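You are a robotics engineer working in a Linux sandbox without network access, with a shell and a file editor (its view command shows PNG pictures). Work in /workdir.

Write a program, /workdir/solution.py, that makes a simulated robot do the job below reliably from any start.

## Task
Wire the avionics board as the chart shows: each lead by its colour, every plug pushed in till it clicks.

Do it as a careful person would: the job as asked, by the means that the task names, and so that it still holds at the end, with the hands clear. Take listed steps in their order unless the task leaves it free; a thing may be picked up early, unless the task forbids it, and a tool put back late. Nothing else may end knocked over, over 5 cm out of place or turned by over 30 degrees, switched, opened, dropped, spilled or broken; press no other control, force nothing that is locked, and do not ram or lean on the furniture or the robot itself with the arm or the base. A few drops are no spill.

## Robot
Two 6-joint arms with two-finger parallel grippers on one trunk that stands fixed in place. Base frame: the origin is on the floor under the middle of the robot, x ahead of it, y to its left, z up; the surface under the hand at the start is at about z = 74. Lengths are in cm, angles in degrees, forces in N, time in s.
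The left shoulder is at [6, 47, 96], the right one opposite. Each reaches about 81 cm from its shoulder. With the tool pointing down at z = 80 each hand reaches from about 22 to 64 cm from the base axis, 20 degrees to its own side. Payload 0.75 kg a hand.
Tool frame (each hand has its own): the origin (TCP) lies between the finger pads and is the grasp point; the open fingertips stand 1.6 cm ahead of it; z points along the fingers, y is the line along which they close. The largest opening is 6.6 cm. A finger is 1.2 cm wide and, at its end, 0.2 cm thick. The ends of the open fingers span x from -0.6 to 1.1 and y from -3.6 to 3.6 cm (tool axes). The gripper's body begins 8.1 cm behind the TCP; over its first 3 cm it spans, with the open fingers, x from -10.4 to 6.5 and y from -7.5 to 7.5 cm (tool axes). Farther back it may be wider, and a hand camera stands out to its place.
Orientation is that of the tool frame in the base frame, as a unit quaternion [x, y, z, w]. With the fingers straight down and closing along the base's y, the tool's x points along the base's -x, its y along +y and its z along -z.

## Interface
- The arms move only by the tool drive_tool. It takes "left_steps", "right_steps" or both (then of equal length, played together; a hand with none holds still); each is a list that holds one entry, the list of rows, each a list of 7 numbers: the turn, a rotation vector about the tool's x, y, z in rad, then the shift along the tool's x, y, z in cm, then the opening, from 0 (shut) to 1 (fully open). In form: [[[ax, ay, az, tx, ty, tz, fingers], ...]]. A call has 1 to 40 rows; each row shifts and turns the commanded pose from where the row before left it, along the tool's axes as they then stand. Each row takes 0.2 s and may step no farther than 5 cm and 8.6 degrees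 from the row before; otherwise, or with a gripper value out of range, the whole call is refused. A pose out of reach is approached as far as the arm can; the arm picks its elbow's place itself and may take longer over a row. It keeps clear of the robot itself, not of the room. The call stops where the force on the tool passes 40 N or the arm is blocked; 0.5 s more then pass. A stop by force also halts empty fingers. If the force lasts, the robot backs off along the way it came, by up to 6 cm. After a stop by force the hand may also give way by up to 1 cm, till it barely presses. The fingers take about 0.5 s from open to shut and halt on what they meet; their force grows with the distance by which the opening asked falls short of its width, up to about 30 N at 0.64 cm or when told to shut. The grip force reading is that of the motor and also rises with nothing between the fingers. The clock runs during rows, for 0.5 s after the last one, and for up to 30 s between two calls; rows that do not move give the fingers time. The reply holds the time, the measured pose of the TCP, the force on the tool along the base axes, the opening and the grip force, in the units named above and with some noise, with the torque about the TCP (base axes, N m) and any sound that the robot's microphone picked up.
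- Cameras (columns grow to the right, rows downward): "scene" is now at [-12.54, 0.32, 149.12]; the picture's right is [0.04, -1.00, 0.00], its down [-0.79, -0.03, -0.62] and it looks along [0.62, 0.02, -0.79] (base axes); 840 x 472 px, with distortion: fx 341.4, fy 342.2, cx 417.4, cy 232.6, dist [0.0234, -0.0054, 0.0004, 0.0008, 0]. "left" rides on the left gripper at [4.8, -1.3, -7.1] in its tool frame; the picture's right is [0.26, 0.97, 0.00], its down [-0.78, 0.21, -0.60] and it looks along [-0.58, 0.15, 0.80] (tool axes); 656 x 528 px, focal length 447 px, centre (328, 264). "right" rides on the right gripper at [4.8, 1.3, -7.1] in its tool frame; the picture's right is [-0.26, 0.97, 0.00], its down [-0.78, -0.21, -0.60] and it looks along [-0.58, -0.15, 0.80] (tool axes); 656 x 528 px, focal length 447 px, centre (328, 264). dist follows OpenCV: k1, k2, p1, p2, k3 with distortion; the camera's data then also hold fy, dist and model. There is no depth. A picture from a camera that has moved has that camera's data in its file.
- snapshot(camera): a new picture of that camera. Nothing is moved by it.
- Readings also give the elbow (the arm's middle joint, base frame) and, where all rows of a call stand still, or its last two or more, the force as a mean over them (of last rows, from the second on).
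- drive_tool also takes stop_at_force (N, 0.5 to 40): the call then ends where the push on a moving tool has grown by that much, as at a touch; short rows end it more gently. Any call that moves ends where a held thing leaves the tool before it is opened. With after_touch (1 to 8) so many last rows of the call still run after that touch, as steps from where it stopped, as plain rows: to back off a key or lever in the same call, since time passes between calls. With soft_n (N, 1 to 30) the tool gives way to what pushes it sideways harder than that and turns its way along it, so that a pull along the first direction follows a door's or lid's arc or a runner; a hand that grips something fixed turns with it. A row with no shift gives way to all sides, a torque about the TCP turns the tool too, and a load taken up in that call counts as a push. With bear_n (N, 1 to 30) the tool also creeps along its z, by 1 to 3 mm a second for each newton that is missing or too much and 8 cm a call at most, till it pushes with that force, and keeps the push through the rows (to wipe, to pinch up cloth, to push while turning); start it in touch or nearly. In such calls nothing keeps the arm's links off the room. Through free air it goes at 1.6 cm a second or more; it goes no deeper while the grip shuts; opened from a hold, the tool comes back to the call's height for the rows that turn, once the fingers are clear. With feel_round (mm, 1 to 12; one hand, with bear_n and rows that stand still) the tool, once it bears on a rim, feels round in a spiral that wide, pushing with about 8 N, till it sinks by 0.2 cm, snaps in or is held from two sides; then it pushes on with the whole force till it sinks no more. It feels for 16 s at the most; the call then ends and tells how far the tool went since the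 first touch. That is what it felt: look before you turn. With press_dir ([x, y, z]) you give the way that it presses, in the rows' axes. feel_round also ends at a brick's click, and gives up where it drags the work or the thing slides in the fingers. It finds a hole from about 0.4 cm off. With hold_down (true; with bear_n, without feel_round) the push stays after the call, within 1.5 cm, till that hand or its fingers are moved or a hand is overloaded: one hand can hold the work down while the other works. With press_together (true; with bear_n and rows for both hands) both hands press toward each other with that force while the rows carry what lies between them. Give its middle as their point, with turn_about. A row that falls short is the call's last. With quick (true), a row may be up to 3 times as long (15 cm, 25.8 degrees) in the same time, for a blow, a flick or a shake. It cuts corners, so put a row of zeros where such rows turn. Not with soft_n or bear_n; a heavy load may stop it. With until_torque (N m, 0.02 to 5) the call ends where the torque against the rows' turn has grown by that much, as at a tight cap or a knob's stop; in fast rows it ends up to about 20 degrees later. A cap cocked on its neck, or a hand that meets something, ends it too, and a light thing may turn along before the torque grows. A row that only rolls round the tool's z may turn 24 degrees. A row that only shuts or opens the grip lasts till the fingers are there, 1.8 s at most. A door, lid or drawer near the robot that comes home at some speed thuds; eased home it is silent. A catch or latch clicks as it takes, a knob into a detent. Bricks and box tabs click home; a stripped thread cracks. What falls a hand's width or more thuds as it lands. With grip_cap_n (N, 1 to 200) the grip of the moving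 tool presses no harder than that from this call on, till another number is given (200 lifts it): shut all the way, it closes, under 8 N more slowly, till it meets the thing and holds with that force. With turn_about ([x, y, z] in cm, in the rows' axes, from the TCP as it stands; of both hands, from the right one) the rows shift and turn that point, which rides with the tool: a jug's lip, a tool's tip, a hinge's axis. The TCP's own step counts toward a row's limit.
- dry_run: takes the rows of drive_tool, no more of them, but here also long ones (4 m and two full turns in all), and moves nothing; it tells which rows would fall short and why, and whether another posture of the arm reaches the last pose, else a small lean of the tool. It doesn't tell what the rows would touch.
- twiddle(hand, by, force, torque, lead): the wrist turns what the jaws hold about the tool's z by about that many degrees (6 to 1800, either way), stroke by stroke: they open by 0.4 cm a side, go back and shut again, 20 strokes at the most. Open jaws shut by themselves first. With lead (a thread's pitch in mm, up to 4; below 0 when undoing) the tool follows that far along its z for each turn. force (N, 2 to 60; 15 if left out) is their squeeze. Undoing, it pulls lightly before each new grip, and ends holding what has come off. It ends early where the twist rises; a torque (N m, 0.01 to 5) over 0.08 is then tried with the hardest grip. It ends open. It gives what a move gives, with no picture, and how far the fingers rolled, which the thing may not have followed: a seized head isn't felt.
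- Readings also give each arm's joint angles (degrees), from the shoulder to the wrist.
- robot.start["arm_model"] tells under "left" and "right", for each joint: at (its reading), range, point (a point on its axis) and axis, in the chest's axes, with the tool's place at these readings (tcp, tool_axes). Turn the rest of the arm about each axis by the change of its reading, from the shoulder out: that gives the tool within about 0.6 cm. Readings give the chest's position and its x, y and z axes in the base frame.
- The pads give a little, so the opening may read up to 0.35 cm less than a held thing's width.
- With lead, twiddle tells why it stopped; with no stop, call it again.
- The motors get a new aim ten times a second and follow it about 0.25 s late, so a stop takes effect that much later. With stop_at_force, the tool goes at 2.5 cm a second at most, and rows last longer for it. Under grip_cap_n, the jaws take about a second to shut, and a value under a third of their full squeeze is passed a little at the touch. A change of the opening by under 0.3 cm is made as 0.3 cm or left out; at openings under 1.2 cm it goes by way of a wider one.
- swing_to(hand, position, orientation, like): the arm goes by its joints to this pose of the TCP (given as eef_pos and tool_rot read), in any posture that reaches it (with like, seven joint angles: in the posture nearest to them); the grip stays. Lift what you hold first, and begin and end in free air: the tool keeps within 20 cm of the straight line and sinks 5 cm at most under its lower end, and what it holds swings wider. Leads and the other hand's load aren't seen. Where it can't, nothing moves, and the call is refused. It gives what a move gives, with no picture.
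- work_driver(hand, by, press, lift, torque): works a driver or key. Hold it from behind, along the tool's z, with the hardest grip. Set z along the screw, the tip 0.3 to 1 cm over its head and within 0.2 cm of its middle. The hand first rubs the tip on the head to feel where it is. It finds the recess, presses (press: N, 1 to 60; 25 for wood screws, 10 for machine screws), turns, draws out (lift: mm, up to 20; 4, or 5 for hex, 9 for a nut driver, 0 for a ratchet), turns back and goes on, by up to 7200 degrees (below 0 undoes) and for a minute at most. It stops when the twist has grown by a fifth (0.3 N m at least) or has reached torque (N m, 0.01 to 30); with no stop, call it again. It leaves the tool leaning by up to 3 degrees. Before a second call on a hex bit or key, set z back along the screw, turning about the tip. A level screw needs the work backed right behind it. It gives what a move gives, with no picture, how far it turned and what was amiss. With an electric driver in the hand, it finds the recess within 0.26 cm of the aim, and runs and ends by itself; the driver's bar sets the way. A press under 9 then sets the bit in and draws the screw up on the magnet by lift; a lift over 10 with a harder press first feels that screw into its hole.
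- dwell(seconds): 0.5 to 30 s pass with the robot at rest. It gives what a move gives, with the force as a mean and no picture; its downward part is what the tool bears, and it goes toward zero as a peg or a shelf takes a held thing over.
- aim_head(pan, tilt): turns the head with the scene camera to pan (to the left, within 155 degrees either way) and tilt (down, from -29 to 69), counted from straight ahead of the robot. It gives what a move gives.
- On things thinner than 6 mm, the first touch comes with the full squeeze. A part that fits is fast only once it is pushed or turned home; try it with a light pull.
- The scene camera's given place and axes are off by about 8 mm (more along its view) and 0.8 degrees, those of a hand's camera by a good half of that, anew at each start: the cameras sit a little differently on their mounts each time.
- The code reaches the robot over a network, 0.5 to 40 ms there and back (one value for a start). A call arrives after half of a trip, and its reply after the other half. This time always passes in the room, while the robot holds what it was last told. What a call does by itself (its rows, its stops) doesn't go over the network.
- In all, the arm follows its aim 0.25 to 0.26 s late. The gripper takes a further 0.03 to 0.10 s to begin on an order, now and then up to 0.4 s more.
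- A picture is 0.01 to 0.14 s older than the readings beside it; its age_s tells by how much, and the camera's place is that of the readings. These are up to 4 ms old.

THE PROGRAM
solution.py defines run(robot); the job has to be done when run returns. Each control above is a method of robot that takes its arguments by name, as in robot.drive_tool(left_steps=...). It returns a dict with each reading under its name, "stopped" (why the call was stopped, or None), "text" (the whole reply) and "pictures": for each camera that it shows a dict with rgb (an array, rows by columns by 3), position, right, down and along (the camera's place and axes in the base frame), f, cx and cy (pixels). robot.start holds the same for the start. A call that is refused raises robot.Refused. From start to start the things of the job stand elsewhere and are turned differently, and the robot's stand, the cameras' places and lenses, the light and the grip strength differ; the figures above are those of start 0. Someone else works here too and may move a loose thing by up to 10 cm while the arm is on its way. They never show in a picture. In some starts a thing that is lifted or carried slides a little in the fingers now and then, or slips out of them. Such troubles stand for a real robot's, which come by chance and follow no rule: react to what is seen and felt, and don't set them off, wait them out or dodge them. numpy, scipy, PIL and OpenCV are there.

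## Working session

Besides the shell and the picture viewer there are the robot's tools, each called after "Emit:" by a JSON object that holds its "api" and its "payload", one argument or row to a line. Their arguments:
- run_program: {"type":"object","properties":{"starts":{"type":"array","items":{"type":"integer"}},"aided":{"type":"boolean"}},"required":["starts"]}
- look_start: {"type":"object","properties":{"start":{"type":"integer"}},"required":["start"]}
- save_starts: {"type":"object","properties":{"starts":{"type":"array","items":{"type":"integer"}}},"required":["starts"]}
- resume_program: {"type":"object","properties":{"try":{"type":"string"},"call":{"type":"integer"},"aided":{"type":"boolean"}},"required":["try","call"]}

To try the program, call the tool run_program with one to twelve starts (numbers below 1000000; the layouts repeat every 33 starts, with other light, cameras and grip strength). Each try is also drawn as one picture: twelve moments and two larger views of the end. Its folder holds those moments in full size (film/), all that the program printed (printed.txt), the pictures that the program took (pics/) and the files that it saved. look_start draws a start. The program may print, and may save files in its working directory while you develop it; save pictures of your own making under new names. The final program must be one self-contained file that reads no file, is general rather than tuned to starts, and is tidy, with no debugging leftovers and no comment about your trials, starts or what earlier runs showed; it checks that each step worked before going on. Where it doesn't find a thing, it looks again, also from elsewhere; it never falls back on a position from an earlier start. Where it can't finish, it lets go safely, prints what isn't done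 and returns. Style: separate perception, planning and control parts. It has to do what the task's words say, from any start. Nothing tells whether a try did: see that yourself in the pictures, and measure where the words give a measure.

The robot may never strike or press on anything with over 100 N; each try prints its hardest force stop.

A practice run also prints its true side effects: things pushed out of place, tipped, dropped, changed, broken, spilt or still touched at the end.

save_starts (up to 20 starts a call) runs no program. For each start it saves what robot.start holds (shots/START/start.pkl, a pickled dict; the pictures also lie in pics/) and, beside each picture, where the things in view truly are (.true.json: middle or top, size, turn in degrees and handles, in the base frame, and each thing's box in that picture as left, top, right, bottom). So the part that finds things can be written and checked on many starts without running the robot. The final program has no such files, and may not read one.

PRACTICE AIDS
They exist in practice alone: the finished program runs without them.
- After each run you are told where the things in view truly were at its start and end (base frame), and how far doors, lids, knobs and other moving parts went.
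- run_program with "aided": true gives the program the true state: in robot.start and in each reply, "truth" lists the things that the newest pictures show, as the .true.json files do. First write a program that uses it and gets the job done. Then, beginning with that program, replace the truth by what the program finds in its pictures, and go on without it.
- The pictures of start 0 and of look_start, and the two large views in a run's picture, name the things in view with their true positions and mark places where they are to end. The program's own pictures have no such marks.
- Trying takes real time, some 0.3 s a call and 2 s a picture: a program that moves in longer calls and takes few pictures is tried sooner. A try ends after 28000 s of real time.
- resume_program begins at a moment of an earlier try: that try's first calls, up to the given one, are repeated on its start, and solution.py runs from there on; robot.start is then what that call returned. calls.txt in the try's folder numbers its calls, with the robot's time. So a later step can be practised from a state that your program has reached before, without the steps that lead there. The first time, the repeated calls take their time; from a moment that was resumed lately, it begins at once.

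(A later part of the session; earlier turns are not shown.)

```bash
cd /workdir && cat src/i_job.py; cat dbg.py full.py
```

```text
# =============================================================================
# The job
# =============================================================================

@dataclass
class Plan:
    """Which hand plugs into which socket first, and how each hand has to hold the lead for that."""
    cost: float
    side: str
    socket: str
    holds: dict


class Job(Skills):
    """Decides each next step from what is in the hands and in the sockets."""
    NEW_GRIP_COST, TAKE_OVER_COST, SWAP_COST, FAIR_GRASP_COST = 25, 12, 2, 30
    MOST_STEPS, MOST_SETBACKS = 40, 10
    # Places to look for a lead, nearest first: x, and the distance aside from the board's middle.
    LOOKOUTS = (((39, 27), (39, 40)), ((27, 22), (27, 42), (54, 27), (54, 44)), ((28, 6), (42, 8), (40, 54)))

    def __init__(self, robot):
        super().__init__(robot)
        self.surveys, self.failed_grasps, self.stalls = {}, [], 0

    def open_sockets(self):
        return [name for name in self.lead.sockets if name not in self.planner.seated]

    # ---- choosing

    def new_holds(self, by_cord=False):
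        if by_cord:
            return [Hold(grip_pose(CORD_GRIP, CORD_SLANT), by_cord)]
        return [Hold(grip_pose(PLUG_GRIP, SLANT, across)) for across in ([False] if self.lead.plug.round else [False, True])]

    def possible_holds(self, side, new):
        """Costed holds: the new ones that the hand could take, and the one of their kind that it has."""
        present = self.holds.get(side)
        kept = [(0, present)] if present and present.by_cord == new[0].by_cord else []
        return kept + [(self.NEW_GRIP_COST * bool(present), hold) for hold in new]

    def fitting_holds(self, side, socket, seated):
        """The new holds with which a hand can get at a socket, each with its cost."""
        options = [self.easiest_seating(side, socket, [(0, new)], seated)[:2] for new in self.new_holds()]
        return [option for option in options if option[0] < np.inf]

    def easiest_seating(self, side, socket, holds, seated):
        """The cheapest of the costed holds for a socket: cost, hold and stance."""
        options = ((cost + stance.cost, hold, stance) for cost, hold in holds for stance in self.seatings(side, socket, hold.grip, seated))
        return cheapest(options) or (np.inf, None, None)

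    def plan(self):
        options = []
        lower = min(SIDES, key=lambda side: self.hands.tool(side)[2, 3] if side in self.holds else 0)
        for (socket, second), side in product(permutations(self.lead.sockets), SIDES):
            other, then = OTHER[side], {**self.planner.seated, socket: self.lead.plug}
            cost, hold, stance = self.easiest_seating(side, socket, self.possible_holds(side, self.new_holds()), self.planner.seated)
            if stance is None:
                continue
            cost += self.SWAP_COST * (side != lower)
            shared = self.easiest_seating(other, second, self.possible_holds(other, self.new_holds()), then)[:2]
            again = self.fitting_holds(side, second, then) if shared[0] > self.TAKE_OVER_COST else []
            alone = [(self.TAKE_OVER_COST + more + extra, cord)
                     for more, _ in again for extra, cord in self.possible_holds(other, self.new_holds(by_cord=True))]
            options += [(cost + more, stance, socket, {side: hold, other: helping}) for more, helping in (shared, *alone)]
        best = Plan(np.inf, None, None, None)
        for cost, stance, socket, holds in sorted(options, key=first):
            if cost < best.cost:
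                cost += min(waiting for waiting, _ in self.waiting_places(OTHER[stance.side], holds, stance))
                if cost < best.cost:
                    best = Plan(cost, stance.side, socket, holds)
        if best.cost == np.inf:
            raise Setback("the hands can't get at the sockets")
        return best

    def lying_options(self, picture):
        for sighting in lying_plugs(picture, self.lead, self.calibration.board()):
            failures = sum(np.linalg.norm(place - sighting.middle) < 2 for place in self.failed_grasps)
            doubt = 40 * ramp(sighting.mark, 0.9, 0.6) + 8 * clutter(picture, self.lead, sighting) + 12 * failures
            for side in SIDES:
                yield doubt + min(grasp[0] for grasp in self.table_grasps(side, sighting)), side, sighting

    def fetch(self):
        """Finds the lead and takes the plug that is easiest to get at."""
        options = []
        for places in self.LOOKOUTS:
            for lookout in product(SIDES, places):
                if lookout not in self.surveys:
                    self.surveys[lookout] = self.survey(lookout[0], *lookout[1])
                if self.surveys[lookout] is not None:
                    options += self.lying_options(self.surveys[lookout])
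            best = cheapest(options)
            if best and best[0] < self.FAIR_GRASP_COST:
                break
        if best is None:
            raise Setback("the lead is not to be seen")
        self.failed_grasps.append(best[2].middle)
        self.take_from_table(best[1], best[2])

    # ---- doing

    def start_afresh(self):
        """Pulls out the end that is seated, to have the whole lead in hand again."""
        socket = next(name for name in self.lead.sockets if name in self.planner.seated)
        others = {name: plug for name, plug in self.planner.seated.items() if name != socket}
        best = cheapest(self.easiest_seating(side, socket, [(0, new) for new in self.new_holds()], others)
                        for side in SIDES if side not in self.holds)
        if best is None:
            return self.lay_down() if self.holds else self.give_up()
        self.unplug(socket, *best[1:])

    @staticmethod
    def give_up():
        raise Setback("the hands can't get at the sockets")

    def finish_second_end(self, socket):
        """With one end seated. A hand that has only the cord passes the plug under its fingers to the other."""
        for side, hold in self.holds.items():
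            if hold.by_cord and OTHER[side] in self.holds:
                self.let_go(side)
                return self.rest(side)
        for side, hold in self.holds.items():
            if self.stalls < 3 and hold.by_cord:
                wanted = self.fitting_holds(OTHER[side], socket, self.planner.seated)
                if wanted:
                    return self.pass_loose_plug(side, wanted)
            elif self.stalls < 3 and self.easiest_seating(side, socket, [(0, hold)], self.planner.seated)[1]:
                return self.plug_in(side, socket)
        self.start_afresh()

    def next_step(self):
        self.check_holds()
        sockets = self.open_sockets()
        if len(sockets) == 1:
            return self.finish_second_end(sockets[0])
        if not self.holds:
            return self.fetch()
        plan = self.plan()
        if len(self.holds) == 1:
            holder = next(iter(self.holds))
            return self.lay_down() if self.stalls > 3 else self.pass_loose_plug(holder, [(0, plan.holds[OTHER[holder]])])
        for side in reversed(list(self.holds)):
            if plan.holds[side] is not self.holds[side] or (self.stalls > 2 and side == plan.side):
                return self.release_end(side)
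        self.plug_in(plan.side, plan.socket)

    def recover(self):
        """Takes the push off, and gets the empty hands out of the way."""
        self.surveys.clear()
        for side in SIDES:
            self.hands.relax(side)
        self.forget_lost_holds()
        for side in SIDES:
            if side not in self.holds:
                self.hands.set_gap(side, max(self.arms[side].gap, 2))
                if self.hands.tool(side)[2, 3] < self.rest_pose(side)[2, 3] - 3:
                    self.back_off(side)
                self.rest(side)

    def wire(self, lead):
        """Plugs in both ends of a lead. Tells whether that worked."""
        self.lead, self.failed_grasps = lead, []
        self.stalls, setbacks, shaken = 0, 0, False
        for _ in range(self.MOST_STEPS):
            self.planner.whim = min(6, 2 * self.stalls)
            try:
                if shaken:
                    shaken = False
                    self.recover()
                if not self.open_sockets() or setbacks > self.MOST_SETBACKS:
                    break
                self.next_step()
                self.stalls = 0
            except Setback as setback:
                print(f"{lead.colour} lead: {setback}")
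                self.stalls, setbacks, shaken = self.stalls + 1, setbacks + 1, True
        self.empty_hands()
        return not self.open_sockets()

    def empty_hands(self):
        self.planner.whim = 0
        try:
            self.lay_down()
        except Setback:
            for side in self.holds:
                self.hands.set_gap(side, 3)
            self.holds.clear()

    def unfinished(self):
        return [lead for lead in CHART if any(name not in self.planner.seated for name in lead.sockets)]

    def look_over(self):
        """Clears the hands away, and forgets the plugs that turn out to be no longer in their sockets."""
        try:
            self.recover()
            for side in SIDES:
                for name in self.open_holes(side):
                    del self.planner.seated[name]
        except Setback as setback:
            print(f"Looking the board over: {setback}")

    def wire_all(self):
        """Takes the leads in their order. One that is heard to come out is put right at once, one that fails at the end."""
        failures = dict.fromkeys(CHART, 0)
        for _ in range(2 * len(CHART)):
            leads = [lead for lead in self.unfinished() if failures[lead] < 2]
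            if not leads:
                return
            lead, pops = min(leads, key=failures.get), self.hands.pops
            failures[lead] += not self.wire(lead)
            if self.hands.pops > pops or len(leads) == 1:
                self.look_over()


def run(robot):
    job = Job(robot)
    for _ in range(3):
        try:
            job.get_ready()
            break
        except Setback as setback:
            print(f"Getting ready: {setback}")
    else:
        print("Not done: no lead is plugged in.")
        return
    job.wire_all()
    for lead in job.unfinished():
        print(f"Not done: the {lead.colour} lead.")

# ---- debugging hooks (development only)
import pickle, time, traceback
np.set_printoptions(precision=2, suppress=True, linewidth=200)
LOG = []; D = {'n': 0, 't': 0, 'truth': None, 'calls': 0}; OUT = open('dbg.txt', 'w')
_print = print; T0 = time.time()
def say(*a): _print('%5.0f c%d' % (D['t'], D['calls']), *a, file=OUT, flush=True)
def print(*a): say('!!', *a)
class Spy:
    def __init__(s, robot): s._r = robot; s.start = robot.start; s.Refused = robot.Refused
    def __getattr__(s, name):
        f = getattr(s._r, name)
        def call(**kw):
            if time.time() - T0 > D.get('limit', 3300): raise TimeoutError('real time is up')
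            r = f(**kw); D['calls'] += 1; D['t'] = r.get('t', D['t'])
            if name == 'snapshot':
                D['n'] += 1; D['truth'] = r.get('truth'); p = r['pictures'][kw['camera']]
                D['meta'] = {k: v for k, v in p.items() if k != 'rgb'}; D['cam'] = kw['camera']
            else:
                ex = [l for l in r['text'].split('\n') if l and not l.startswith(("stops so far", 't:', 'left_', 'right_', 'chest', 'head ', 'left joints', 'right joints'))]
                if ex: say('>>', ' | '.join(ex)[:230])
                LOG.append(('call', D['calls'], name, {k: v for k, v in r.items() if k not in ('pictures', 'truth', 'text')}))
            return r
        return call
_read = Arm.read
def read(s, reply):
    c, q0, dr = s.commanded, s.q, s.driven.copy(); _read(s, reply)
    if c is not None: LOG.append(('arm', D['calls'], s.side, dict(cmd=c, q0=q0, q=s.q, after=s.commanded, driven=dr, pressing=s.pressing, w=s.wrench, J=s.chain.jacobian(s.q)[1])))
Arm.read = read
_look = Hands.look
def look(s, side):
    p = _look(s, side); p.n = D['n']; p.truth = D['truth']; p.call = D['calls']
    LOG.append(('look', D['n'], dict(side=side, call=D['calls'], meta=D['meta'], pose=p.pose, gains=s.gains[side], mount=s.calibration.mount(side), gap=s.arms[side].gap, q=s.arms[side].q, truth=D['truth'], board=s.calibration.board(), tool=s.tool(side))))
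    return p
Hands.look = look
def true_plug(p, lead, middle):
    ts = [t for t in (p.truth or []) if t['name'] == lead.colour + ' plug']
    return min(ts, key=lambda t: np.linalg.norm(np.array(t['centre']) - middle), default=None)
_find = find_plug
def find_plug(p, lead, expected, *a):
    s = _find(p, lead, expected, *a); LOG.append(('find', p.n, lead.colour, (expected.pose, expected.covariance), s and (s.pose, s.covariance, s.mark), a))
    if s is None: say('  pic', p.n, 'NO', lead.colour, 'expected', expected.middle); return s
    c = carry(s.pose, (lead.plug.tip + CORD_END) / 2); t = true_plug(p, lead, c)
    say('  pic', p.n, 'mark %.2f' % s.mark, 'at', s.middle, 'moved', s.middle - expected.middle, 'tilt %.0f' % angle_between(s.pose[:3, 2], -UP),
        '' if lead.plug.round else 'roll %.0f' % np.degrees(twist_between(expected.pose, s.pose)[5]), *(('err', c - t['centre'], t['tilt']) if t else ()))
    return s
_lying = lying_plugs
def lying_plugs(p, lead, z):
    f = _lying(p, lead, z)
    for s in f: LOG.append(('find', p.n, lead.colour, (s.pose, s.covariance), (s.pose, s.covariance, s.mark)))
    if f: say('  pic', p.n, 'lying', *[(s.middle[:2].round(1).tolist(), round(azimuth_of(s.pose[:3, 2])), round(s.mark, 2), round(float(clutter(p, lead, s)), 1)) for s in f])
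    return f
_observe = Calibration.observe
def observe(s, side, q, p, names, spots, least):
    before = inverse(s.tool(side, q)) @ s.board(); n = _observe(s, side, q, p, names, spots, least)
    at = [*SOCKETS[names[0]], 0] if len(names) == 1 else [0, 0, 0]
    if least < 5 or n < 5: say('  pic', p.n, side, 'sockets', n, 'shift', s.tool(side, q)[:3, :3] @ (carry(inverse(s.tool(side, q)) @ s.board(), at) - carry(before, at)))
    return n
Calibration.observe = observe
_mouth = find_mouth
def find_mouth(p, plug, E):
    m = _mouth(p, plug, E); LOG.append(('mouth', p.n, E, m))
    if m is None: say('  pic', p.n, 'NO mouth')
    return m
_close = Skills.close_on
def close_on(s, side, hold):
    try: _close(s, side, hold)
    finally: say('  closed', side, s.arms[side].gap, 'grip', carry(hold.grip, CORD_GRIP if hold.by_cord else PLUG_GRIP), 'slant %.0f' % angle_between(hold.grip[:3, 2], UP), 'az %.0f' % azimuth_of(s.hands.tool(side)[:3, 2]), 'across' * bool(hold.across))
Skills.close_on = close_on
_measure = Skills.measure_hold
def measure_hold(s, side, p, *a):
    ok = _measure(s, side, p, *a); g = s.holds[side].grip; say('  hold', side, ok, carry(g, PLUG_GRIP), 'slant %.0f' % angle_between(g[:3, 2], UP), 'gap', s.arms[side].gap); return ok
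Skills.measure_hold = measure_hold
_settle = Hands.settle
def settle(s, side, tool, point, *a):
    c = D['calls']; _settle(s, side, tool, point, *a); LOG.append(('settle', D['calls'] - c, carry(s.tool(side), point) - carry(tool, point)))
    if a and a[0] < .18: say('  settled', D['calls'] - c, carry(s.tool(side), point) - carry(tool, point), 'az %.0f' % azimuth_of(tool[:3, 2]), 'q', np.degrees(s.arms[side].q).round())
Hands.settle = settle
_press = Hands.press
def press(s, side, tool, point, newtons, *a):
    def tip(): return min((carry(s.tool(side), point) - s.calibration.socket(n) for n in SOCKETS), key=np.linalg.norm)
    b = tip()
    try: _press(s, side, tool, point, newtons, *a)
    finally: say('  press', np.round(newtons), 'tip', tip(), 'F', s.arms[side].wrench[:3].round(), 'gap', s.arms[side].gap)
Hands.press = press
def trace(name):
    f = getattr(Job, name)
    def g(s, *a):
        say(name.upper(), s.lead and s.lead.colour, *[x for x in a if isinstance(x, (str, int))], *['cord' if x.by_cord else 'across' if x.across else 'plug' for x in a if isinstance(x, Hold)]); r = f(s, *a)
        if name == 'plan': say('  plan %.1f' % r.cost, r.side, r.socket, {k: 'cord' * h.by_cord + ('across' if h.across else 'plug' * (not h.by_cord)) for k, h in r.holds.items()})
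        return r
    setattr(Job, name, g)
for name in ('take_from_table', 'pass_loose_plug', 'take_hanging', 'look_over', 'release_end', 'plug_in', 'plan', 'recover', 'lay_down', 'unplug'):
    if hasattr(Job, name): trace(name)
_wire = Job.wire
def wire(s, lead):
    ok = _wire(s, lead); say('RESULT', lead.colour, ok); scene(s); return ok
Job.wire = wire
def dump(k=None, name='log.pkl'):
    st = k and dict(state=k.calibration.state, cov=k.calibration.covariance, mounts=k.calibration.mounts, gains=k.hands.gains, wall=k.planner and k.planner.wall_y)
    pickle.dump((LOG, st), open(name, 'wb'))
def scene(k): k.hands.snapshot('scene'); say('  pic', D['n'], 'scene')
def overview(k):
    for side in SIDES[1:]:
        k.arms[side].opening = 1.0
        k.travel({side: k.viewing(side, k.calibration.board()[:3, 3] + 3 * UP, tool_axes(-20 * OUTWARD[side], 15), 32, 10)}); say('  pic', k.hands.look(side).n, 'overview'); k.rest(side)
def run(robot):
    k = Job(Spy(robot)); t0 = time.time()
    try:
        k.get_ready(); say('board', k.calibration.state[:4], 'wall', k.planner.wall_y)
        k.wire_all()
        say('UNFINISHED', [l.colour for l in k.unfinished()])
    except Exception: say(traceback.format_exc())
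    finally: dump(k); say('real', time.time() - t0)
```

```bash
cd /workdir && cp -r src src_v5 && cat t42.py mk.py t38.py t29.py sh.sh rep.sh ed.py; ls runs | tail -15
```

```text
exec(open('mk.py').read())
for x,y in BOARDS:
    k=job_at(x,y); out=[]
    for side in SIDES:
        for s in k.lead.sockets:
            out.append(side[0]+':'+s[:4]+' '+'/'.join('%.0f'%k.easiest_seating(side,s,[(0,h)],k.planner.seated)[0] for h in k.new_holds()))
    print(x,y,'  '.join(out))
    if x<40: continue
    for first_s,second in permutations(k.lead.sockets):
        k=job_at(x,y); k.planner.seated[first_s]=USB; wanted=k.fitting_holds('right',second,k.planner.seated); res=[]
        for tw in range(-90,90,22):
            k.holds={'left':Hold(grip_pose(CORD_GRIP,CORD_SLANT),True,tw)}
            try:
                hi,lo=k.meeting('left',wanted); a=k.planner.stance('left',hi,1.2); res.append('%d:%.0f/%.0f c%.0f'%(tw,azimuth_of(hi[:3,2]),azimuth_of(lo[:3,2]),a.cost+k.planner.stance('right',lo,4,[a]).cost))
            except Setback: res.append('%d:-'%tw)
        print('    ',first_s[:4],' '.join(res))
exec(open('dev.py').read())
class Rb:
    start=load('shots/0/start.pkl')
    class Refused(Exception): pass
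def job_at(x,y,upto='purple'):
    k=Job(Rb()); k.calibration.place_board(x,y,77.2,0); k.planner=Planner(k.calibration,y-59.5)
    for l in CHART:
        if l.colour==upto: k.lead=l; break
        for s in l.sockets: k.planner.seated[s]=l.plug
    for s in SIDES: k.arms[s].q=k.arms[s].chain.posture(k.rest_pose(s))
    return k
BOARDS=list(product((38.3,43.3,48.3),(-4,-9,-14)))
exec(open('dev.py').read())
R=Run(sys.argv[1])
for e in R.log:
    if e[0]=='call' and int(sys.argv[2])<=e[1]<=int(sys.argv[3]):
        r=e[3]; print(e[1],r['t'],*[x for h in SIDES for x in (h[0],np.array(r[h+'_eef_pos']).round(1),np.array(r[h+'_ft_force']).round(),r[h+'_finger_gap'],'az %.0f t %.0f'%(azimuth_of(read_tool(r,h)[:3,2]),angle_between(read_tool(r,h)[:3,2],-UP)))])
from dev import *
ims=[]
for a in sys.argv[3:]:
    st,ns=a.split(':'); r=Run('%s_start%s'%(sys.argv[1],st)+'/'*0) if 0 else None
    r=Run.__new__(Run); Run.__init__(r,'%s_start%s'%(sys.argv[1],st))
    for n in ns.split(','):
        im=r.show(int(n)); cv2.putText(im,'s'+st,(90,25),0,.9,(0,0,255),2); ims.append(im)
cols=int(sys.argv[2]); grid(ims,cols,min(1,1500/cols/656))
#!/bin/bash
# sh.sh RUN START t0 t1 : log lines between two sim times
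awk -v a=$3 -v b=$4 '$1>=a&&$1<=b' runs/$1_start$2/dbg.txt | grep -v '>> stops so far' | sed 's/  */ /g; s/ | stops so far.*//; s/\[ /[/g; s/ \]/]/g' | cut -c1-${5:-150}
#!/bin/bash
# rep.sh RUN: setbacks and results of each start
for d in runs/$1_start*; do echo "== ${d#runs/} ok: $(grep -c 'RESULT.*True' $d/dbg.txt) $(grep 'RESULT.*False' $d/dbg.txt | awk '{print $4}' | tr '\n' ' ')"; grep -E "!!|Error|thud|leant" $d/dbg.txt | sed 's/  */ /g; s/ c[0-9]* / /; s/!! //; s/ lead:/:/; s/a move was stopped: stopped in row/stop/; s/(the readings.*//; s/; the commanded.*//' | cut -c1-${2:-100}; done
def sub(f, old, new):
    f='/workdir/'+f; s=open(f).read(); assert s.count(old)==1,(f,old,s.count(old)); open(f,'w').write(s.replace(old,new))
def between(f, a, b, new):
    f='/workdir/'+f; s=open(f).read(); i=s.index(a); j=s.index(b,i) if b else len(s); open(f,'w').write(s[:i]+new+s[j:])
016_start6
016_start8
016_start9
017_start0
017_start1
017_start11
017_start14
017_start15
017_start21
017_start22
017_start24
017_start4
017_start6
017_start8
017_start9
```

```bash
cd /workdir && ./sh.sh 017 15 0 700 170 | cut -c1-170 | head -190
```

```text
 36 c25 board [48.57 -3.58 77.13 0.01] wall -65.0
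 42 c29 pic 14 lying ([35.3, 38.3], 172, 1.0, 0.6) ([62.3, 34.7], -8, 0.92, 0.2)
 51 c33 TAKE_FROM_TABLE orange left
 55 c35 pic 17 mark 0.97 at [35.33 38.21 74.41] moved [0. -0.07 -0.12] tilt 89 err [-0.12 0.34 -0.19] 90
 57 c37 pic 18 mark 0.96 at [35.31 38.23 74.39] moved [-0.03 0.02 -0.02] tilt 89 err [-0.14 0.36 -0.21] 90
 60 c40 closed left 1.04 grip [-0.04 -0. 1.2] slant 50 az 173 
 62 c42 pic 19 mark 0.95 at [35.42 38.13 80.53] moved [0.01 -0. 0.05] tilt 89 err [-0.13 0.37 -0.17] 90
 62 c42 hold left True [-0.01 -0. 1.16] slant 49 gap 1.04
 62 c42 PLAN orange
 62 c42 plan 1.8 right CH3 {'right': 'plug', 'left': 'plug'}
 62 c42 PASS_LOOSE_PLUG orange left
 75 c46 pic 20 mark 0.98 at [45.03 5.73 91.72] moved [0.7 0.49 -0.07] tilt 1 err [0.24 0.63 -0.13] 4
 76 c48 pic 21 mark 0.97 at [44.96 5.7 91.69] moved [0.63 0.46 -0.1] tilt 1 err [0.16 0.6 -0.16] 4
 76 c48 TAKE_HANGING orange right plug
 79 c51 pic 22 mark 0.99 at [45. 5.64 91.7] moved [0.04 -0.06 0.01] tilt 3 err [0.21 0.55 -0.15] 4
 80 c53 pic 23 mark 0.99 at [45. 5.51 91.74] moved [0. -0.12 0.05] tilt 5 err [0.21 0.44 -0.1] 4
 83 c56 closed right 1.04 grip [0.06 0.01 0.81] slant 50 az 97 
 83 c57 pic 24 mark 0.93 at [44.95 5.55 91.8] moved [0. -0.1 -0.24] tilt 5 err [0.15 0.37 -0.14] 4
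 83 c57 hold right True [0.31 0.02 0.87] slant 50 gap 1.04
 83 c57 PLAN orange
 83 c57 plan 1.4 right CH3 {'right': 'plug', 'left': 'plug'}
 83 c57 PLUG_IN orange right CH3
 90 c60 pic 25 mark 0.89 at [50.59 -5.08 80.84] moved [-0.03 0.02 -0.02] tilt 0 err [0.29 0.42 -0.11] 1
 90 c60 hold right True [0.35 0.02 0.86] slant 50 gap 1.04
 90 c60 pic 25 right sockets 1 shift [-0.01 -0.02 -0.01]
 93 c64 settled 4 [-0.02 0.12 -0.07] az -9 q [57. 52. 69. -62. 55. 105.]
 94 c65 press [-0. -0. -6.] tip [-0. 0.24 -0.07] F [-5. -6. 11.] gap 1.04
 96 c66 press [-0. -0. -11.] tip [0.02 0.25 -0.08] F [-8. -7. 18.] gap 1.04
 101 c72 settled 4 [0.06 0.08 0.05] az -9 q [56. 52. 69. -62. 55. 105.]
 102 c73 press [-0. -0. -6.] tip [-0.02 -0.06 -0.17] F [-1. -2. 5.] gap 1.04
 103 c74 press [-0. -0. -11.] tip [-0.03 -0.01 -0.74] F [2. 2. 5.] gap 1.04
 104 c75 press [0. 0. -12.] tip [-0.02 0.01 -0.92] F [-0. -0. 12.] gap 1.04
 106 c76 press [0. 0. -15.] tip [0.01 -0.01 -1.02] F [-0. 0. 15.] gap 1.04
 107 c77 >> heard: snap
 107 c77 press [0. 0. -20.] tip [-0. -0.01 -1.44] F [0. 2. 19.] gap 1.04
 114 c82 PLUG_IN orange left ELEVATOR
 120 c85 pic 26 mark 0.84 at [55.71 1.6 80.73] moved [-0.02 0. -0.01] tilt 0 err [0.2 0.5 -0.12] 1
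 120 c85 hold left True [0.01 -0. 1.15] slant 49 gap 1.04
 120 c85 pic 26 left sockets 1 shift [0.01 0.04 -0.]
 122 c87 settled 2 [-0.03 0.05 -0.01] az -10 q [52. 55. 63. -59. 36. 84.]
 124 c88 press [-0. -0. -6.] tip [0.06 -0. -0.42] F [1. -0. 6.] gap 1.04
 125 c89 press [-0. -0. -11.] tip [0.06 0.02 -0.89] F [0. 0. 11.] gap 1.04
 126 c90 >> heard: snap
 126 c90 press [0. 0. -12.] tip [0.04 0. -1.39] F [2. -2. 10.] gap 1.04
 133 c95 LAY_DOWN orange
 133 c95 RESULT orange True
 133 c96 pic 27 scene
 133 c96 pic 15 lying ([31.1, -22.7], 163, 0.98, 0.1) ([57.8, -28.4], -12, 0.96, 0.0)
 133 c96 pic 16 lying ([31.1, -22.8], 163, 0.92, 0.0)
 133 c96 TAKE_FROM_TABLE green right
 146 c98 pic 28 mark 0.97 at [57.76 -28.3 74.43] moved [-0.05 0.05 -0.11] tilt 87 err [0.31 0.45 -0.18] 90
 148 c100 pic 29 mark 0.96 at [57.77 -28.3 74.41] moved [0.01 0. -0.02] tilt 87 err [0.32 0.45 -0.2] 90
 151 c103 closed right 1.04 grip [-0.03 -0. 1.13] slant 50 az -11 
 152 c105 pic 30 mark 0.87 at [57.86 -28.44 80.28] moved [-0.02 -0.01 -0.01] tilt 89 err [0.4 0.51 -0.23] 90
 152 c105 hold right True [-0.04 0.01 1.12] slant 49 gap 1.04
 152 c105 PLAN green
 152 c105 plan 1.0 left CH2 {'left': 'plug', 'right': 'plug'}
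 152 c105 PASS_LOOSE_PLUG green right
 168 c109 pic 31 mark 0.95 at [43.79 -8.56 91.94] moved [-0.81 -0.07 -0.13] tilt 4 err [0.38 0.24 -0.11] 4
 169 c111 pic 32 mark 0.96 at [43.77 -8.73 91.86] moved [-0.84 -0.23 -0.21] tilt 4 err [0.35 0.07 -0.19] 4
 169 c111 TAKE_HANGING green left plug
 172 c114 pic 33 mark 0.99 at [43.84 -8.47 91.86] moved [0.08 0.26 -0.] tilt 4 err [0.33 0.22 -0.09] 4
 173 c116 pic 34 mark 0.96 at [43.83 -8.38 91.9] moved [-0.01 0.09 0.04] tilt 4 err [0.32 0.3 -0.05] 4
 175 c117 closed left 1.04 grip [0.25 -0. 0.82] slant 50 az -86 
 175 c118 pic 35 mark 0.93 at [43.85 -8.34 91.91] moved [-0.02 0.09 -0.06] tilt 5 err [0.33 0.35 -0.04] 4
 175 c118 hold left True [0.36 -0. 0.79] slant 50 gap 1.04
 175 c118 PLAN green
 175 c118 plan 1.3 left CH2 {'left': 'plug', 'right': 'plug'}
 175 c118 PLUG_IN green left CH2
 182 c121 pic 36 mark 0.97 at [50.51 -2.14 80.95] moved [0.01 -0.05 -0.01] tilt 1 err [0.2 0.36 -0.1] 1
 182 c121 hold left True [0.33 0. 0.83] slant 50 gap 1.04
 182 c121 pic 36 left sockets 1 shift [-0.04 0. -0.03]
 183 c122 settled 1 [0.05 0. 0.03] az -79 q [39. 53. 67. 64. 34. -87.]
 185 c123 press [-0. -0. -6.] tip [0.02 -0.1 -0.42] F [-0. 1. 6.] gap 1.04
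 186 c124 press [-0. -0. -11.] tip [0.04 -0.12 -0.95] F [-3. 4. 12.] gap 1.04
 187 c125 >> heard: snap
 187 c125 press [0. 0. -12.] tip [0.03 -0.11 -1.4] F [-3. 2. 14.] gap 1.04
 195 c130 PLUG_IN green right RUDDER
 198 c133 pic 37 mark 0.93 at [55.41 -8.45 80.47] moved [0.02 0.01 -0.03] tilt 1 err [0.31 0.45 -0.08] 1
 198 c133 hold right True [-0.04 0.01 1.16] slant 50 gap 1.04
 198 c133 pic 37 right sockets 1 shift [-0. 0.01 0.]
 201 c137 settled 4 [0.04 -0.09 -0.19] az 10 q [46. 46. 83. -75. 30. 100.]
 202 c138 press [-0. -0. -6.] tip [0.01 0.03 -0.21] F [0. -1. 4.] gap 1.04
 204 c139 press [-0. -0. -11.] tip [-0.01 -0.01 -0.73] F [4. 3. 6.] gap 1.04
 205 c140 press [0. 0. -12.] tip [0.06 0.03 -0.98] F [-5. -3. 12.] gap 1.04
 206 c141 >> heard: snap
 206 c141 press [-1. -1. -15.] tip [0.05 0.02 -1.45] F [-2. -2. 14.] gap 1.04
 213 c146 LAY_DOWN green
 213 c146 RESULT green True
 213 c147 pic 38 scene
 213 c147 pic 13 lying ([38.7, 27.4], -164, 0.98, 0.0)
 213 c147 pic 14 lying ([38.6, 27.5], -164, 1.0, 0.0) ([65.4, 30.2], 1, 0.9, 0.0)
 213 c147 TAKE_FROM_TABLE yellow left
 225 c149 pic 39 mark 0.93 at [38.64 27.44 74.45] moved [0.03 -0.1 -0.11] tilt 88 err [-0. 0.37 -0.16] 90
 226 c151 pic 40 mark 0.95 at [38.63 27.46 74.4] moved [-0. 0.02 -0.05] tilt 88 err [-0.01 0.39 -0.21] 90
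 229 c154 closed left 1.04 grip [0.07 -0. 1.23] slant 50 az -164 
 231 c156 pic 41 mark 0.97 at [38.67 27.56 80.26] moved [-0.06 -0.01 0.02] tilt 90 err [-0.08 0.39 -0.15] 91
 231 c156 hold left True [0.12 0. 1.25] slant 50 gap 1.04
 231 c156 PLAN yellow
 231 c156 plan 2.7 right CH1 {'right': 'plug', 'left': 'plug'}
 231 c156 PASS_LOOSE_PLUG yellow left
 245 c160 pic 42 mark 0.96 at [45.18 5.66 91.88] moved [0.75 0.24 -0.08] tilt 2 err [0.19 0.46 -0.07] 4
 247 c162 pic 43 mark 0.96 at [45.14 5.76 91.84] moved [0.71 0.34 -0.12] tilt 2 err [0.15 0.56 -0.11] 4
 247 c162 TAKE_HANGING yellow right plug
 250 c165 pic 44 mark 0.97 at [45.17 5.66 91.84] moved [0.03 -0.1 0.] tilt 2 err [0.18 0.46 -0.11] 4
 251 c167 pic 45 mark 0.97 at [45.19 5.65 91.9] moved [0.02 -0.02 0.06] tilt 2 err [0.2 0.45 -0.05] 4
 252 c168 closed right 1.04 grip [0.26 0. 0.79] slant 48 az 97 
 252 c169 pic 46 mark 0.99 at [45.22 5.62 91.9] moved [0. -0.05 -0.02] tilt 4 err [0.13 0.44 -0.05] 4
 252 c169 hold right True [0.32 0.01 0.76] slant 46 gap 1.04
 252 c169 PLAN yellow
 252 c169 plan 3.5 right CH1 {'right': 'plug', 'left': 'plug'}
 252 c169 PLUG_IN yellow right CH1
 261 c173 pic 47 mark 0.91 at [50.6 1.09 80.71] moved [-0.03 0. -0.02] tilt 0 err [0.2 0.49 -0.04] 1
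 261 c173 hold right True [0.35 0.01 0.75] slant 46 gap 1.04
 261 c173 pic 47 right sockets 1 shift [0.02 0.02 0.04]
 262 c174 settled 1 [0.02 -0.05 -0.07] az 10 q [56. 55. 62. -53. 43. 82.]
 264 c175 press [-0. -0. -6.] tip [-0.1 -0. -0.42] F [-0. 1. 5.] gap 1.04
 265 c176 press [-0. -0. -11.] tip [-0.09 -0.02 -0.9] F [2. 2. 10.] gap 1.04
 266 c177 >> heard: snap
 266 c177 press [0. 0. -12.] tip [-0.1 -0.01 -1.44] F [0. -0. 12.] gap 1.04
 273 c182 PLUG_IN yellow left AILERON
 279 c185 pic 48 mark 0.88 at [55.63 11.63 80.5] moved [-0. 0. -0.03] tilt 3 err [0.12 0.53 -0.15] 2
 279 c185 hold left True [0.14 0. 1.28] slant 52 gap 1.04
 279 c185 pic 48 left sockets 1 shift [-0.05 0.02 -0.05]
 281 c188 settled 3 [-0.04 -0.01 -0.07] az 0 q [48. 45. 85. -78. 37. 110.]
 283 c189 press [-0. -0. -6.] tip [0.03 -0.01 -0.26] F [1. 0. 5.] gap 1.04
 284 c190 press [-0. -0. -11.] tip [0.01 0. -0.77] F [4. -2. 7.] gap 1.04
 285 c191 press [0. 0. -12.] tip [0.05 -0.01 -0.94] F [-1. 1. 12.] gap 1.04
 286 c192 >> heard: snap
 286 c192 press [0. 0. -15.] tip [0.04 -0. -1.41] F [3. -1. 14.] gap 1.04
 293 c197 LAY_DOWN yellow
 293 c197 RESULT yellow True
 293 c198 pic 49 scene
 293 c198 pic 15 lying ([36.3, -31.9], 177, 1.0, 0.0)
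 293 c198 pic 16 lying ([63.5, -33.6], -3, 0.99, 0.0) ([35.9, -32.0], 175, 0.65, 0.0)
 293 c198 TAKE_FROM_TABLE blue right
 304 c200 pic 50 mark 0.95 at [36.27 -31.86 74.43] moved [-0.05 0.09 -0.12] tilt 89 err [0.42 0.35 -0.18] 90
 305 c202 pic 51 mark 0.95 at [36.26 -31.88 74.4] moved [-0.02 -0.02 -0.03] tilt 88 err [0.41 0.33 -0.21] 90
 308 c205 closed right 1.04 grip [0.04 -0. 1.22] slant 50 az 177 
 310 c207 pic 52 mark 0.94 at [36.13 -31.84 80.37] moved [0.01 0.02 0.06] tilt 90 err [0.38 0.27 -0.14] 91
 310 c207 hold right True [0.08 0.02 1.16] slant 49 gap 1.04
 310 c207 PLAN blue
 310 c207 plan 16.0 right CH4 {'right': 'plug', 'left': 'cord'}
 310 c207 PASS_LOOSE_PLUG blue right
 325 c211 pic 53 mark 0.91 at [44.97 -8.83 91.67] moved [0.47 -0.29 0.11] tilt 2 err [0.26 0.67 0.03] 4
 326 c213 pic 54 mark 0.91 at [44.95 -8.94 91.63] moved [0.45 -0.4 0.06] tilt 2 err [0.24 0.56 -0.02] 4
 326 c213 TAKE_HANGING blue left cord
 329 c216 pic 55 mark 0.99 at [45.02 -9.12 91.64] moved [0.08 -0.17 0.01] tilt 5 err [0.32 0.36 -0.01] 4
 331 c218 closed left 0.09 grip [0.21 -0.02 0.76] slant 75 az -81 
 331 c218 PLAN blue
 331 c218 plan 14.3 right CH4 {'right': 'plug', 'left': 'cord'}
 331 c218 PLUG_IN blue right CH4
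 340 c221 pic 56 mark 0.99 at [50.75 -8.34 80.89] moved [0.01 0.05 -0.01] tilt 1 err [0.25 0.46 -0.06] 1
 340 c221 hold right True [0.05 0.01 1.21] slant 50 gap 1.04
 340 c221 pic 56 right sockets 1 shift [-0.02 0.02 0.]
 343 c225 settled 4 [-0.08 0.04 -0.1] az 70 q [30. 41. 93. 85. 32. -110.]
 344 c226 press [-0. -0. -6.] tip [-0.03 0.06 -0.35] F [0. 0. 4.] gap 1.04
 346 c227 press [-0. -0. -11.] tip [-0.03 0.05 -0.79] F [2. 2. 7.] gap 1.04
 347 c228 press [0. 0. -12.] tip [-0.01 0.08 -1.03] F [-4. -4. 15.] gap 1.04
 348 c229 >> heard: snap
 348 c229 press [-1. -1. -15.] tip [-0. 0.07 -1.47] F [-4. -3. 16.] gap 1.04
 356 c234 PASS_LOOSE_PLUG blue left
 368 c237 pic 57 mark 0.98 at [50.33 -3.23 87.62] moved [-0.19 0.19 -0.2] tilt 4 err [0.21 0.57 -0.13] 4
 370 c239 pic 58 mark 0.94 at [50.31 -3.29 87.57] moved [-0.21 0.13 -0.25] tilt 4 err [0.19 0.51 -0.17] 4
 370 c239 TAKE_HANGING blue right plug
 373 c242 pic 59 mark 0.97 at [50.38 -3.3 87.51] moved [0.07 -0.01 -0.06] tilt 3 err [0.27 0.5 -0.14] 4
 375 c244 pic 60 mark 0.97 at [50.36 -3.31 87.49] moved [-0.02 -0. -0.03] tilt 4 err [0.24 0.5 -0.16] 4
 378 c248 closed right 1.07 grip [0.22 0.01 0.89] slant 50 az 86 
 378 c249 pic 61 mark 0.91 at [50.32 -3.23 87.5] moved [-0.01 0. -0.11] tilt 3 err [0.21 0.47 -0.15] 3
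 378 c249 hold right True [0.31 0. 0.97] slant 49 gap 1.07
 385 c252 PLUG_IN blue right FLAP
 391 c255 pic 62 mark 0.94 at [55.6 -18.71 80.59] moved [-0.03 0.02 -0.02] tilt 1 err [0.4 0.49 -0.16] 1
 391 c255 hold right True [0.35 0.01 0.95] slant 49 gap 1.04
 391 c255 pic 62 right sockets 1 shift [-0. 0.01 -0.02]
 392 c256 settled 1 [-0. 0.02 -0.05] az -20 q [44. 45. 84. -67. 50. 111.]
 393 c257 press [-0. -0. -6.] tip [0.02 -0.04 -0.44] F [-1. -1. 4.] gap 1.04
 394 c258 press [-0. -0. -11.] tip [0.02 -0.05 -0.93] F [-3. -2. 9.] gap 1.04
 396 c259 press [0. 0. -12.] tip [0.06 -0.05 -1.07] F [-5. -4. 15.] gap 1.04
 397 c260 >> heard: snap
 397 c260 press [-3. -2. -15.] tip [0.03 -0.04 -1.47] F [-1. -1. 16.] gap 1.04
 404 c265 LAY_DOWN blue
 404 c265 RESULT blue True
 404 c266 pic 63 scene
 404 c266 pic 13 lying ([59.7, 20.5], 4, np.float64(1.0), 0.0) ([32.5, 18.7], -176, np.float64(1.0), 0.0)
 404 c266 pic 14 lying ([59.6, 20.6], 4, np.float64(0.97), 0.0) ([32.4, 18.6], -172, np.float64(0.69), 0.0)
 404 c266 TAKE_FROM_TABLE white left
 417 c268 pic 64 mark 1.00 at [32.43 18.64 74.17] moved [-0.02 -0.03 -0.12] tilt 89 roll -0 err [0.03 0.34 -0.33] 90
 418 c270 pic 65 mark 0.99 at [32.43 18.63 74.21] moved [-0. -0.01 0.04] tilt 87 roll -1 err [0.03 0.33 -0.29] 90
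 422 c274 closed left 1.57 grip [-0.25 -0. 1.28] slant 50 az -176 
 424 c276 pic 66 mark 0.95 at [32.55 18.62 80.19] moved [-0.03 0.01 0.11] tilt 90 roll -0 err [0.05 0.32 -0.21] 90
```

```bash
cd /workdir && ./sh.sh 017 15 560 1400 150 | grep -E '!!|>>|^ ?[0-9]+ c[0-9]+ [A-Z]|closed|scene' | cut -c1-130 | head -150
```

```text
 565 c366 >> heard: snap
 572 c371 PASS_LOOSE_PLUG purple left
 607 c377 !! purple lead: no place to pass the lead
 607 c377 RECOVER purple
 608 c378 PASS_LOOSE_PLUG purple left
 608 c378 !! purple lead: no place to pass the lead
 608 c378 RECOVER purple
 610 c379 PASS_LOOSE_PLUG purple left
 610 c379 !! purple lead: no place to pass the lead
 610 c379 RECOVER purple
 611 c380 UNPLUG purple TILT SENSOR plug
 622 c388 closed right 1.59 grip [0.16 -0. 0.93] slant 50 az 1 
 626 c392 >> heard: pop
 629 c396 PLAN purple
 629 c396 PLUG_IN purple right TILT SENSOR
 640 c405 >> heard: snap
 648 c410 PASS_LOOSE_PLUG purple left
 648 c410 !! purple lead: no place to pass the lead
 648 c410 RECOVER purple
 649 c411 PASS_LOOSE_PLUG purple left
 649 c411 !! purple lead: no place to pass the lead
 649 c411 RECOVER purple
 650 c412 PASS_LOOSE_PLUG purple left
 650 c412 !! purple lead: no place to pass the lead
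 650 c412 RECOVER purple
 652 c413 UNPLUG purple TILT SENSOR plug
 658 c418 closed right 1.59 grip [0.26 -0. 0.88] slant 50 az 0 
 664 c423 >> heard: pop
 667 c427 PLAN purple
 667 c427 PLUG_IN purple right TILT SENSOR
 677 c436 >> heard: snap
 685 c441 PASS_LOOSE_PLUG purple left
 685 c441 !! purple lead: no place to pass the lead
 685 c441 RECOVER purple
 686 c442 PASS_LOOSE_PLUG purple left
 686 c442 !! purple lead: no place to pass the lead
 686 c442 RECOVER purple
 687 c443 PASS_LOOSE_PLUG purple left
 687 c443 !! purple lead: no place to pass the lead
 687 c443 RECOVER purple
 689 c444 UNPLUG purple TILT SENSOR across
 695 c449 closed right 0.9 grip [0.25 -0.02 0.81] slant 50 az 90 across
 700 c453 >> heard: pop
 703 c457 PLAN purple
 703 c457 PLUG_IN purple right TILT SENSOR
 718 c467 >> heard: snap
 726 c472 PASS_LOOSE_PLUG purple left
 726 c472 !! purple lead: no place to pass the lead
 726 c472 RECOVER purple
 727 c473 PASS_LOOSE_PLUG purple left
 727 c473 !! purple lead: no place to pass the lead
 727 c473 RECOVER purple
 729 c474 LAY_DOWN purple
 740 c479 RESULT purple False
 740 c480 pic 95 scene
 740 c480 LOOK_OVER purple
 740 c480 RECOVER purple
 759 c490 UNPLUG green CH2 plug
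 768 c498 closed right 1.04 grip [0.27 -0.01 0.82] slant 50 az 11 
 774 c503 >> heard: pop
 777 c507 PLAN green
 777 c507 PASS_LOOSE_PLUG green right
 784 c508 >> heard: pop
 802 c519 !! green lead: the hanging plug is not to be seen
 802 c519 RECOVER green
 808 c521 PLAN green
 808 c521 PASS_LOOSE_PLUG green right
 824 c530 !! green lead: the hanging plug is not to be seen
 824 c530 RECOVER green
 830 c532 PLAN green
 830 c532 PASS_LOOSE_PLUG green right
 842 c539 TAKE_HANGING green left plug
 852 c548 closed left 1.04 grip [0.18 -0.01 1.05] slant 50 az -93 
 852 c549 PLAN green
 852 c549 PLUG_IN green left CH2
 870 c563 >> heard: snap
 878 c568 PLUG_IN green right RUDDER
 889 c579 !! green lead: the plug is not to be seen in the fingers
 889 c579 RECOVER green
 891 c580 PLUG_IN green right RUDDER
 902 c591 !! green lead: the plug is not to be seen in the fingers
 902 c591 RECOVER green
 905 c593 PLUG_IN green right RUDDER
 914 c604 !! green lead: the plug is not to be seen in the fingers
 914 c604 RECOVER green
 916 c605 UNPLUG green CH2 plug
 925 c613 closed left 1.04 grip [0.17 0. 0.94] slant 50 az -79 
 931 c618 >> heard: pop
 934 c622 PLAN green
 934 c622 PLUG_IN green left CH2
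 950 c635 >> heard: snap
 958 c640 PLUG_IN green right RUDDER
 970 c651 !! green lead: the plug is not to be seen in the fingers
 970 c651 RECOVER green
 972 c652 PLUG_IN green right RUDDER
 985 c663 !! green lead: the plug is not to be seen in the fingers
 985 c663 RECOVER green
 987 c664 PLUG_IN green right RUDDER
 998 c675 !! green lead: the plug is not to be seen in the fingers
 998 c675 RECOVER green
 1001 c677 UNPLUG green CH2 plug
 1011 c685 closed left 1.04 grip [0.16 0. 0.96] slant 50 az -80 
 1017 c690 >> heard: pop
 1021 c695 PLAN green
 1021 c695 PLUG_IN green right RUDDER
 1036 c706 !! green lead: the plug is not to be seen in the fingers
 1036 c706 RECOVER green
 1036 c706 PLAN green
 1036 c706 PLUG_IN green right RUDDER
 1048 c717 !! green lead: the plug is not to be seen in the fingers
 1048 c717 RECOVER green
 1048 c717 PLAN green
 1048 c717 PLUG_IN green right RUDDER
 1060 c728 !! green lead: the plug is not to be seen in the fingers
 1060 c728 RECOVER green
 1060 c728 LAY_DOWN green
 1060 c728 RELEASE_END green right
 1088 c739 RESULT green False
 1088 c740 pic 169 scene
 1088 c740 LOOK_OVER green
 1088 c740 RECOVER green
 1103 c750 UNPLUG yellow AILERON plug
 1113 c758 closed left 1.04 grip [0.33 0.01 0.9] slant 50 az 0 
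 1118 c762 >> heard: pop
 1121 c766 PLAN yellow
 1121 c766 PASS_LOOSE_PLUG yellow left
 1126 c767 >> heard: pop | stopped in row 14 (left hand): the force on the tool passed its limit at 40 N (the readings are from af
 1126 c767 !! yellow lead: a move was stopped: stopped in row 14 (left hand): the force on the tool passed its limit at 40 N (the 
 1126 c767 RECOVER yellow
 1126 c768 PLAN yellow
 1126 c768 PASS_LOOSE_PLUG yellow left
 1140 c774 TAKE_HANGING yellow right plug
 1146 c779 !! yellow lead: the hanging plug is not where it can be taken
 1146 c779 RECOVER yellow
 1152 c782 PLAN yellow
 1152 c782 PASS_LOOSE_PLUG yellow left
 1160 c787 TAKE_HANGING yellow right plug
 1166 c792 !! yellow lead: the hanging plug is not where it can be taken
 1166 c792 RECOVER yellow
 1172 c795 PLAN yellow
 1172 c795 PASS_LOOSE_PLUG yellow left
 1182 c800 TAKE_HANGING yellow right plug
 1190 c806 closed right 1.04 grip [0.19 -0.01 1.06] slant 51 az 78 
 1190 c807 PLAN yellow
 1190 c807 PLUG_IN yellow right CH1
 1202 c816 >> heard: snap
 1210 c821 PLUG_IN yellow left AILERON
 1223 c833 >> heard: snap
 1231 c838 LAY_DOWN yellow
 1231 c838 RESULT yellow True
```

```bash
cd /workdir && ./sh.sh 017 15 738 790 170; ./sh.sh 017 15 1086 1104 170; cat dev.py | head -80
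```

```text
 740 c479 RESULT purple False
 740 c480 pic 95 scene
 740 c480 LOOK_OVER purple
 740 c480 RECOVER purple
 752 c487 pic 96 mark 0.62 at [55.55 1.52 78.48] moved [0.07 0.01 0.05] tilt 0 err [0.25 0.52 -0.07] 1
 752 c487 pic 96 mark 0.95 at [50.6 -1.96 78.46] moved [0.09 -0.03 0.03] tilt 0 err [0.3 0.44 -0.09] 0
 752 c487 pic 96 NO green expected [55.56 -8.49 78.43]
 759 c490 pic 97 mark 0.92 at [55.67 -18.53 78.43] moved [0.03 -0.05 -0.] tilt 0 err [0.37 0.47 -0.12] 1
 759 c490 UNPLUG green CH2 plug
 764 c493 pic 98 mark 0.93 at [50.63 -1.9 78.36] moved [0.12 0.03 -0.07] tilt 1 err [0.33 0.5 -0.19] 0
 767 c497 settled 4 [0.14 -0.15 0.01] az 10 q [55. 52. 75. -71. 38. 100.]
 768 c498 closed right 1.04 grip [0.27 -0.01 0.82] slant 50 az 11 
 769 c499 press [0. 0. 5.] tip [0.11 0.01 -1.47] F [3. 2. -4.] gap 1.04
 770 c500 press [0. 0. 10.] tip [0.1 0. -1.46] F [4. 6. -11.] gap 1.04
 772 c501 press [0. 0. 15.] tip [0.09 -0.01 -1.37] F [5. 6. -13.] gap 1.04
 773 c502 press [0. 0. 18.] tip [0.16 0.07 -1.37] F [2. 6. -9.] gap 1.04
 774 c503 >> heard: pop
 774 c503 press [0. 0. 18.] tip [0.53 0.76 1.46] F [0. -1. -2.] gap 1.04
 777 c507 pic 99 mark 0.95 at [50.57 -1.12 85.39] moved [-0.1 -0.01 0.02] tilt 2 err [0.28 0.47 -0.06] 1
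 777 c507 hold right True [0.31 0.01 0.74] slant 52 gap 1.04
 777 c507 PLAN green
 777 c507 plan 15.9 left CH2 {'left': 'plug', 'right': 'plug'}
 777 c507 PASS_LOOSE_PLUG green right
 784 c508 >> heard: pop
 1088 c739 RESULT green False
 1088 c740 pic 169 scene
 1088 c740 LOOK_OVER green
 1088 c740 RECOVER green
 1098 c747 pic 170 mark 0.92 at [55.56 1.52 78.46] moved [0.07 0.01 0.02] tilt 0 err [0.26 0.52 -0.09] 0
 1103 c750 pic 171 NO yellow expected [50.49 1.27 78.44]
 1103 c750 pic 171 mark 0.93 at [55.72 -18.51 78.46] moved [0.07 -0.03 0.02] tilt 0 err [0.42 0.49 -0.09] 0
 1103 c750 UNPLUG yellow AILERON plug
import pickle,glob,json,sys,os,time
for f in sorted(glob.glob('/workdir/src/[0a-y]_*.py')): exec(compile(open(f).read(),f,'exec'))
np.set_printoptions(precision=2,suppress=True,linewidth=160)
def load(f): return pickle.load(open(f,'rb'))
def bgr(pic): return pic.rgb[:,:,::-1].clip(0,255).astype('u1').copy()
def draw_outline(im,pic,parts,T,col=(0,0,255),s=1):
    P,N,k=outline(pic,parts,T,120)
    for u in pic.pixels(carry(T,P)):
        if np.abs(u).max()<3000: cv2.circle(im,tuple(int(a) for a in (u+.5)*s*16-8),8,col,-1,cv2.LINE_AA,4)
def read_tool(r,h): return pose(Rotation.from_quat(r[h+'_tool_rot']).as_matrix(),r[h+'_eef_pos'])
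def grid(ims,cols,scale=1,out='v/m.png'):
    ims=[cv2.resize(i,None,fx=scale,fy=scale,interpolation=cv2.INTER_AREA) for i in ims]
    H=max(i.shape[0] for i in ims);W=max(i.shape[1] for i in ims)
    ims=[np.pad(i,((0,H-i.shape[0]),(0,W-i.shape[1]),(0,0))) for i in ims]
    ims+=[ims[0]*0]*(-len(ims)%cols)
    cv2.imwrite(out,np.vstack([np.hstack(ims[i:i+cols]) for i in range(0,len(ims),cols)]))
class Run:
    def __init__(s,name):
        s.dir='runs/'+name; s.log,s.st=load(s.dir+'/log.pkl')
        s.looks={e[1]:e[2] for e in s.log if e[0]=='look'}; s.finds=[e[1:5] for e in s.log if e[0]=='find']; s.find_args=[e[5] if len(e)>5 else () for e in s.log if e[0]=='find']
        s.files=[f for f in sorted(glob.glob(s.dir+'/pics/*.png'),key=lambda f:int(os.path.basename(f).split('_')[0])) if not os.path.basename(f).startswith('000')]
    def raw(s,n): return cv2.imread(s.files[n-1])
    def pic(s,n):
        L=s.looks[n]; p=Picture({**L['meta'],'rgb':s.raw(n)[:,:,::-1]},L['gains']); p.pose=L['pose']; hide_fingers(p,L['mount'],L['gap']); return p
    def show(s,n,mask=False):
        if n not in s.looks: im=s.raw(n); im=cv2.resize(im[60:324,256:584],None,fx=2,fy=2,interpolation=cv2.INTER_CUBIC)
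        else:
            p=s.pic(n); im=bgr(p)
            if mask: im[cv2.morphologyEx(p.hidden,cv2.MORPH_GRADIENT,np.ones((2,2)))>0]=(0,255,255)
            for m,col,e,r in s.finds:
                if m==n:
                    plug=[l for l in CHART if l.colour==col][0].plug
                    draw_outline(im,p,plug.parts,inverse(p.pose)@(r[0] if r else e[0]),(255,255,0) if r else (255,0,255))
            P=carry(inverse(p.pose)@s.looks[n]['board'],[(*v,0) for v in SOCKETS.values()])
            for u in p.pixels(P[P[:,2]>3]): cv2.drawMarker(im,tuple(int(a) for a in np.rint(u)),(0,0,255),cv2.MARKER_CROSS,7)
            im=im[::-1,::-1].copy()
        cv2.putText(im,str(n),(5,25),0,.9,(0,0,255),2); return im
def scatter(x,y,c=None,title='',W=250,H=300,ylim=None):
    im=np.full((H,W,3),255,'u1'); x0,x1=x.min(),x.max(); y0,y1=ylim or (y.min(),y.max())
    X=lambda v:int(10+(v-x0)/(x1-x0+1e-9)*(W-20)); Y=lambda v:int(H-10-(v-y0)/(y1-y0+1e-9)*(H-35))
    cv2.line(im,(X(0),0),(X(0),H),(180,)*3); cv2.line(im,(0,Y(0)),(W,Y(0)),(180,)*3)
    for i in range(len(x)): cv2.circle(im,(X(x[i]),Y(y[i])),1,(0,0,0) if c is None else (0,0,255) if c[i]>0 else (255,0,0),-1)
    cv2.putText(im,f'{title} x{x0:.1f}..{x1:.1f} y{y0:.1f}..{y1:.1f}',(2,14),0,.42,(0,90,0)); cv2.rectangle(im,(0,0),(W-1,H-1),(0,0,0)); return im
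```

```bash
cd /workdir && python t29.py 017 2 15:96,97,171,130
```

```text
(no output)
```

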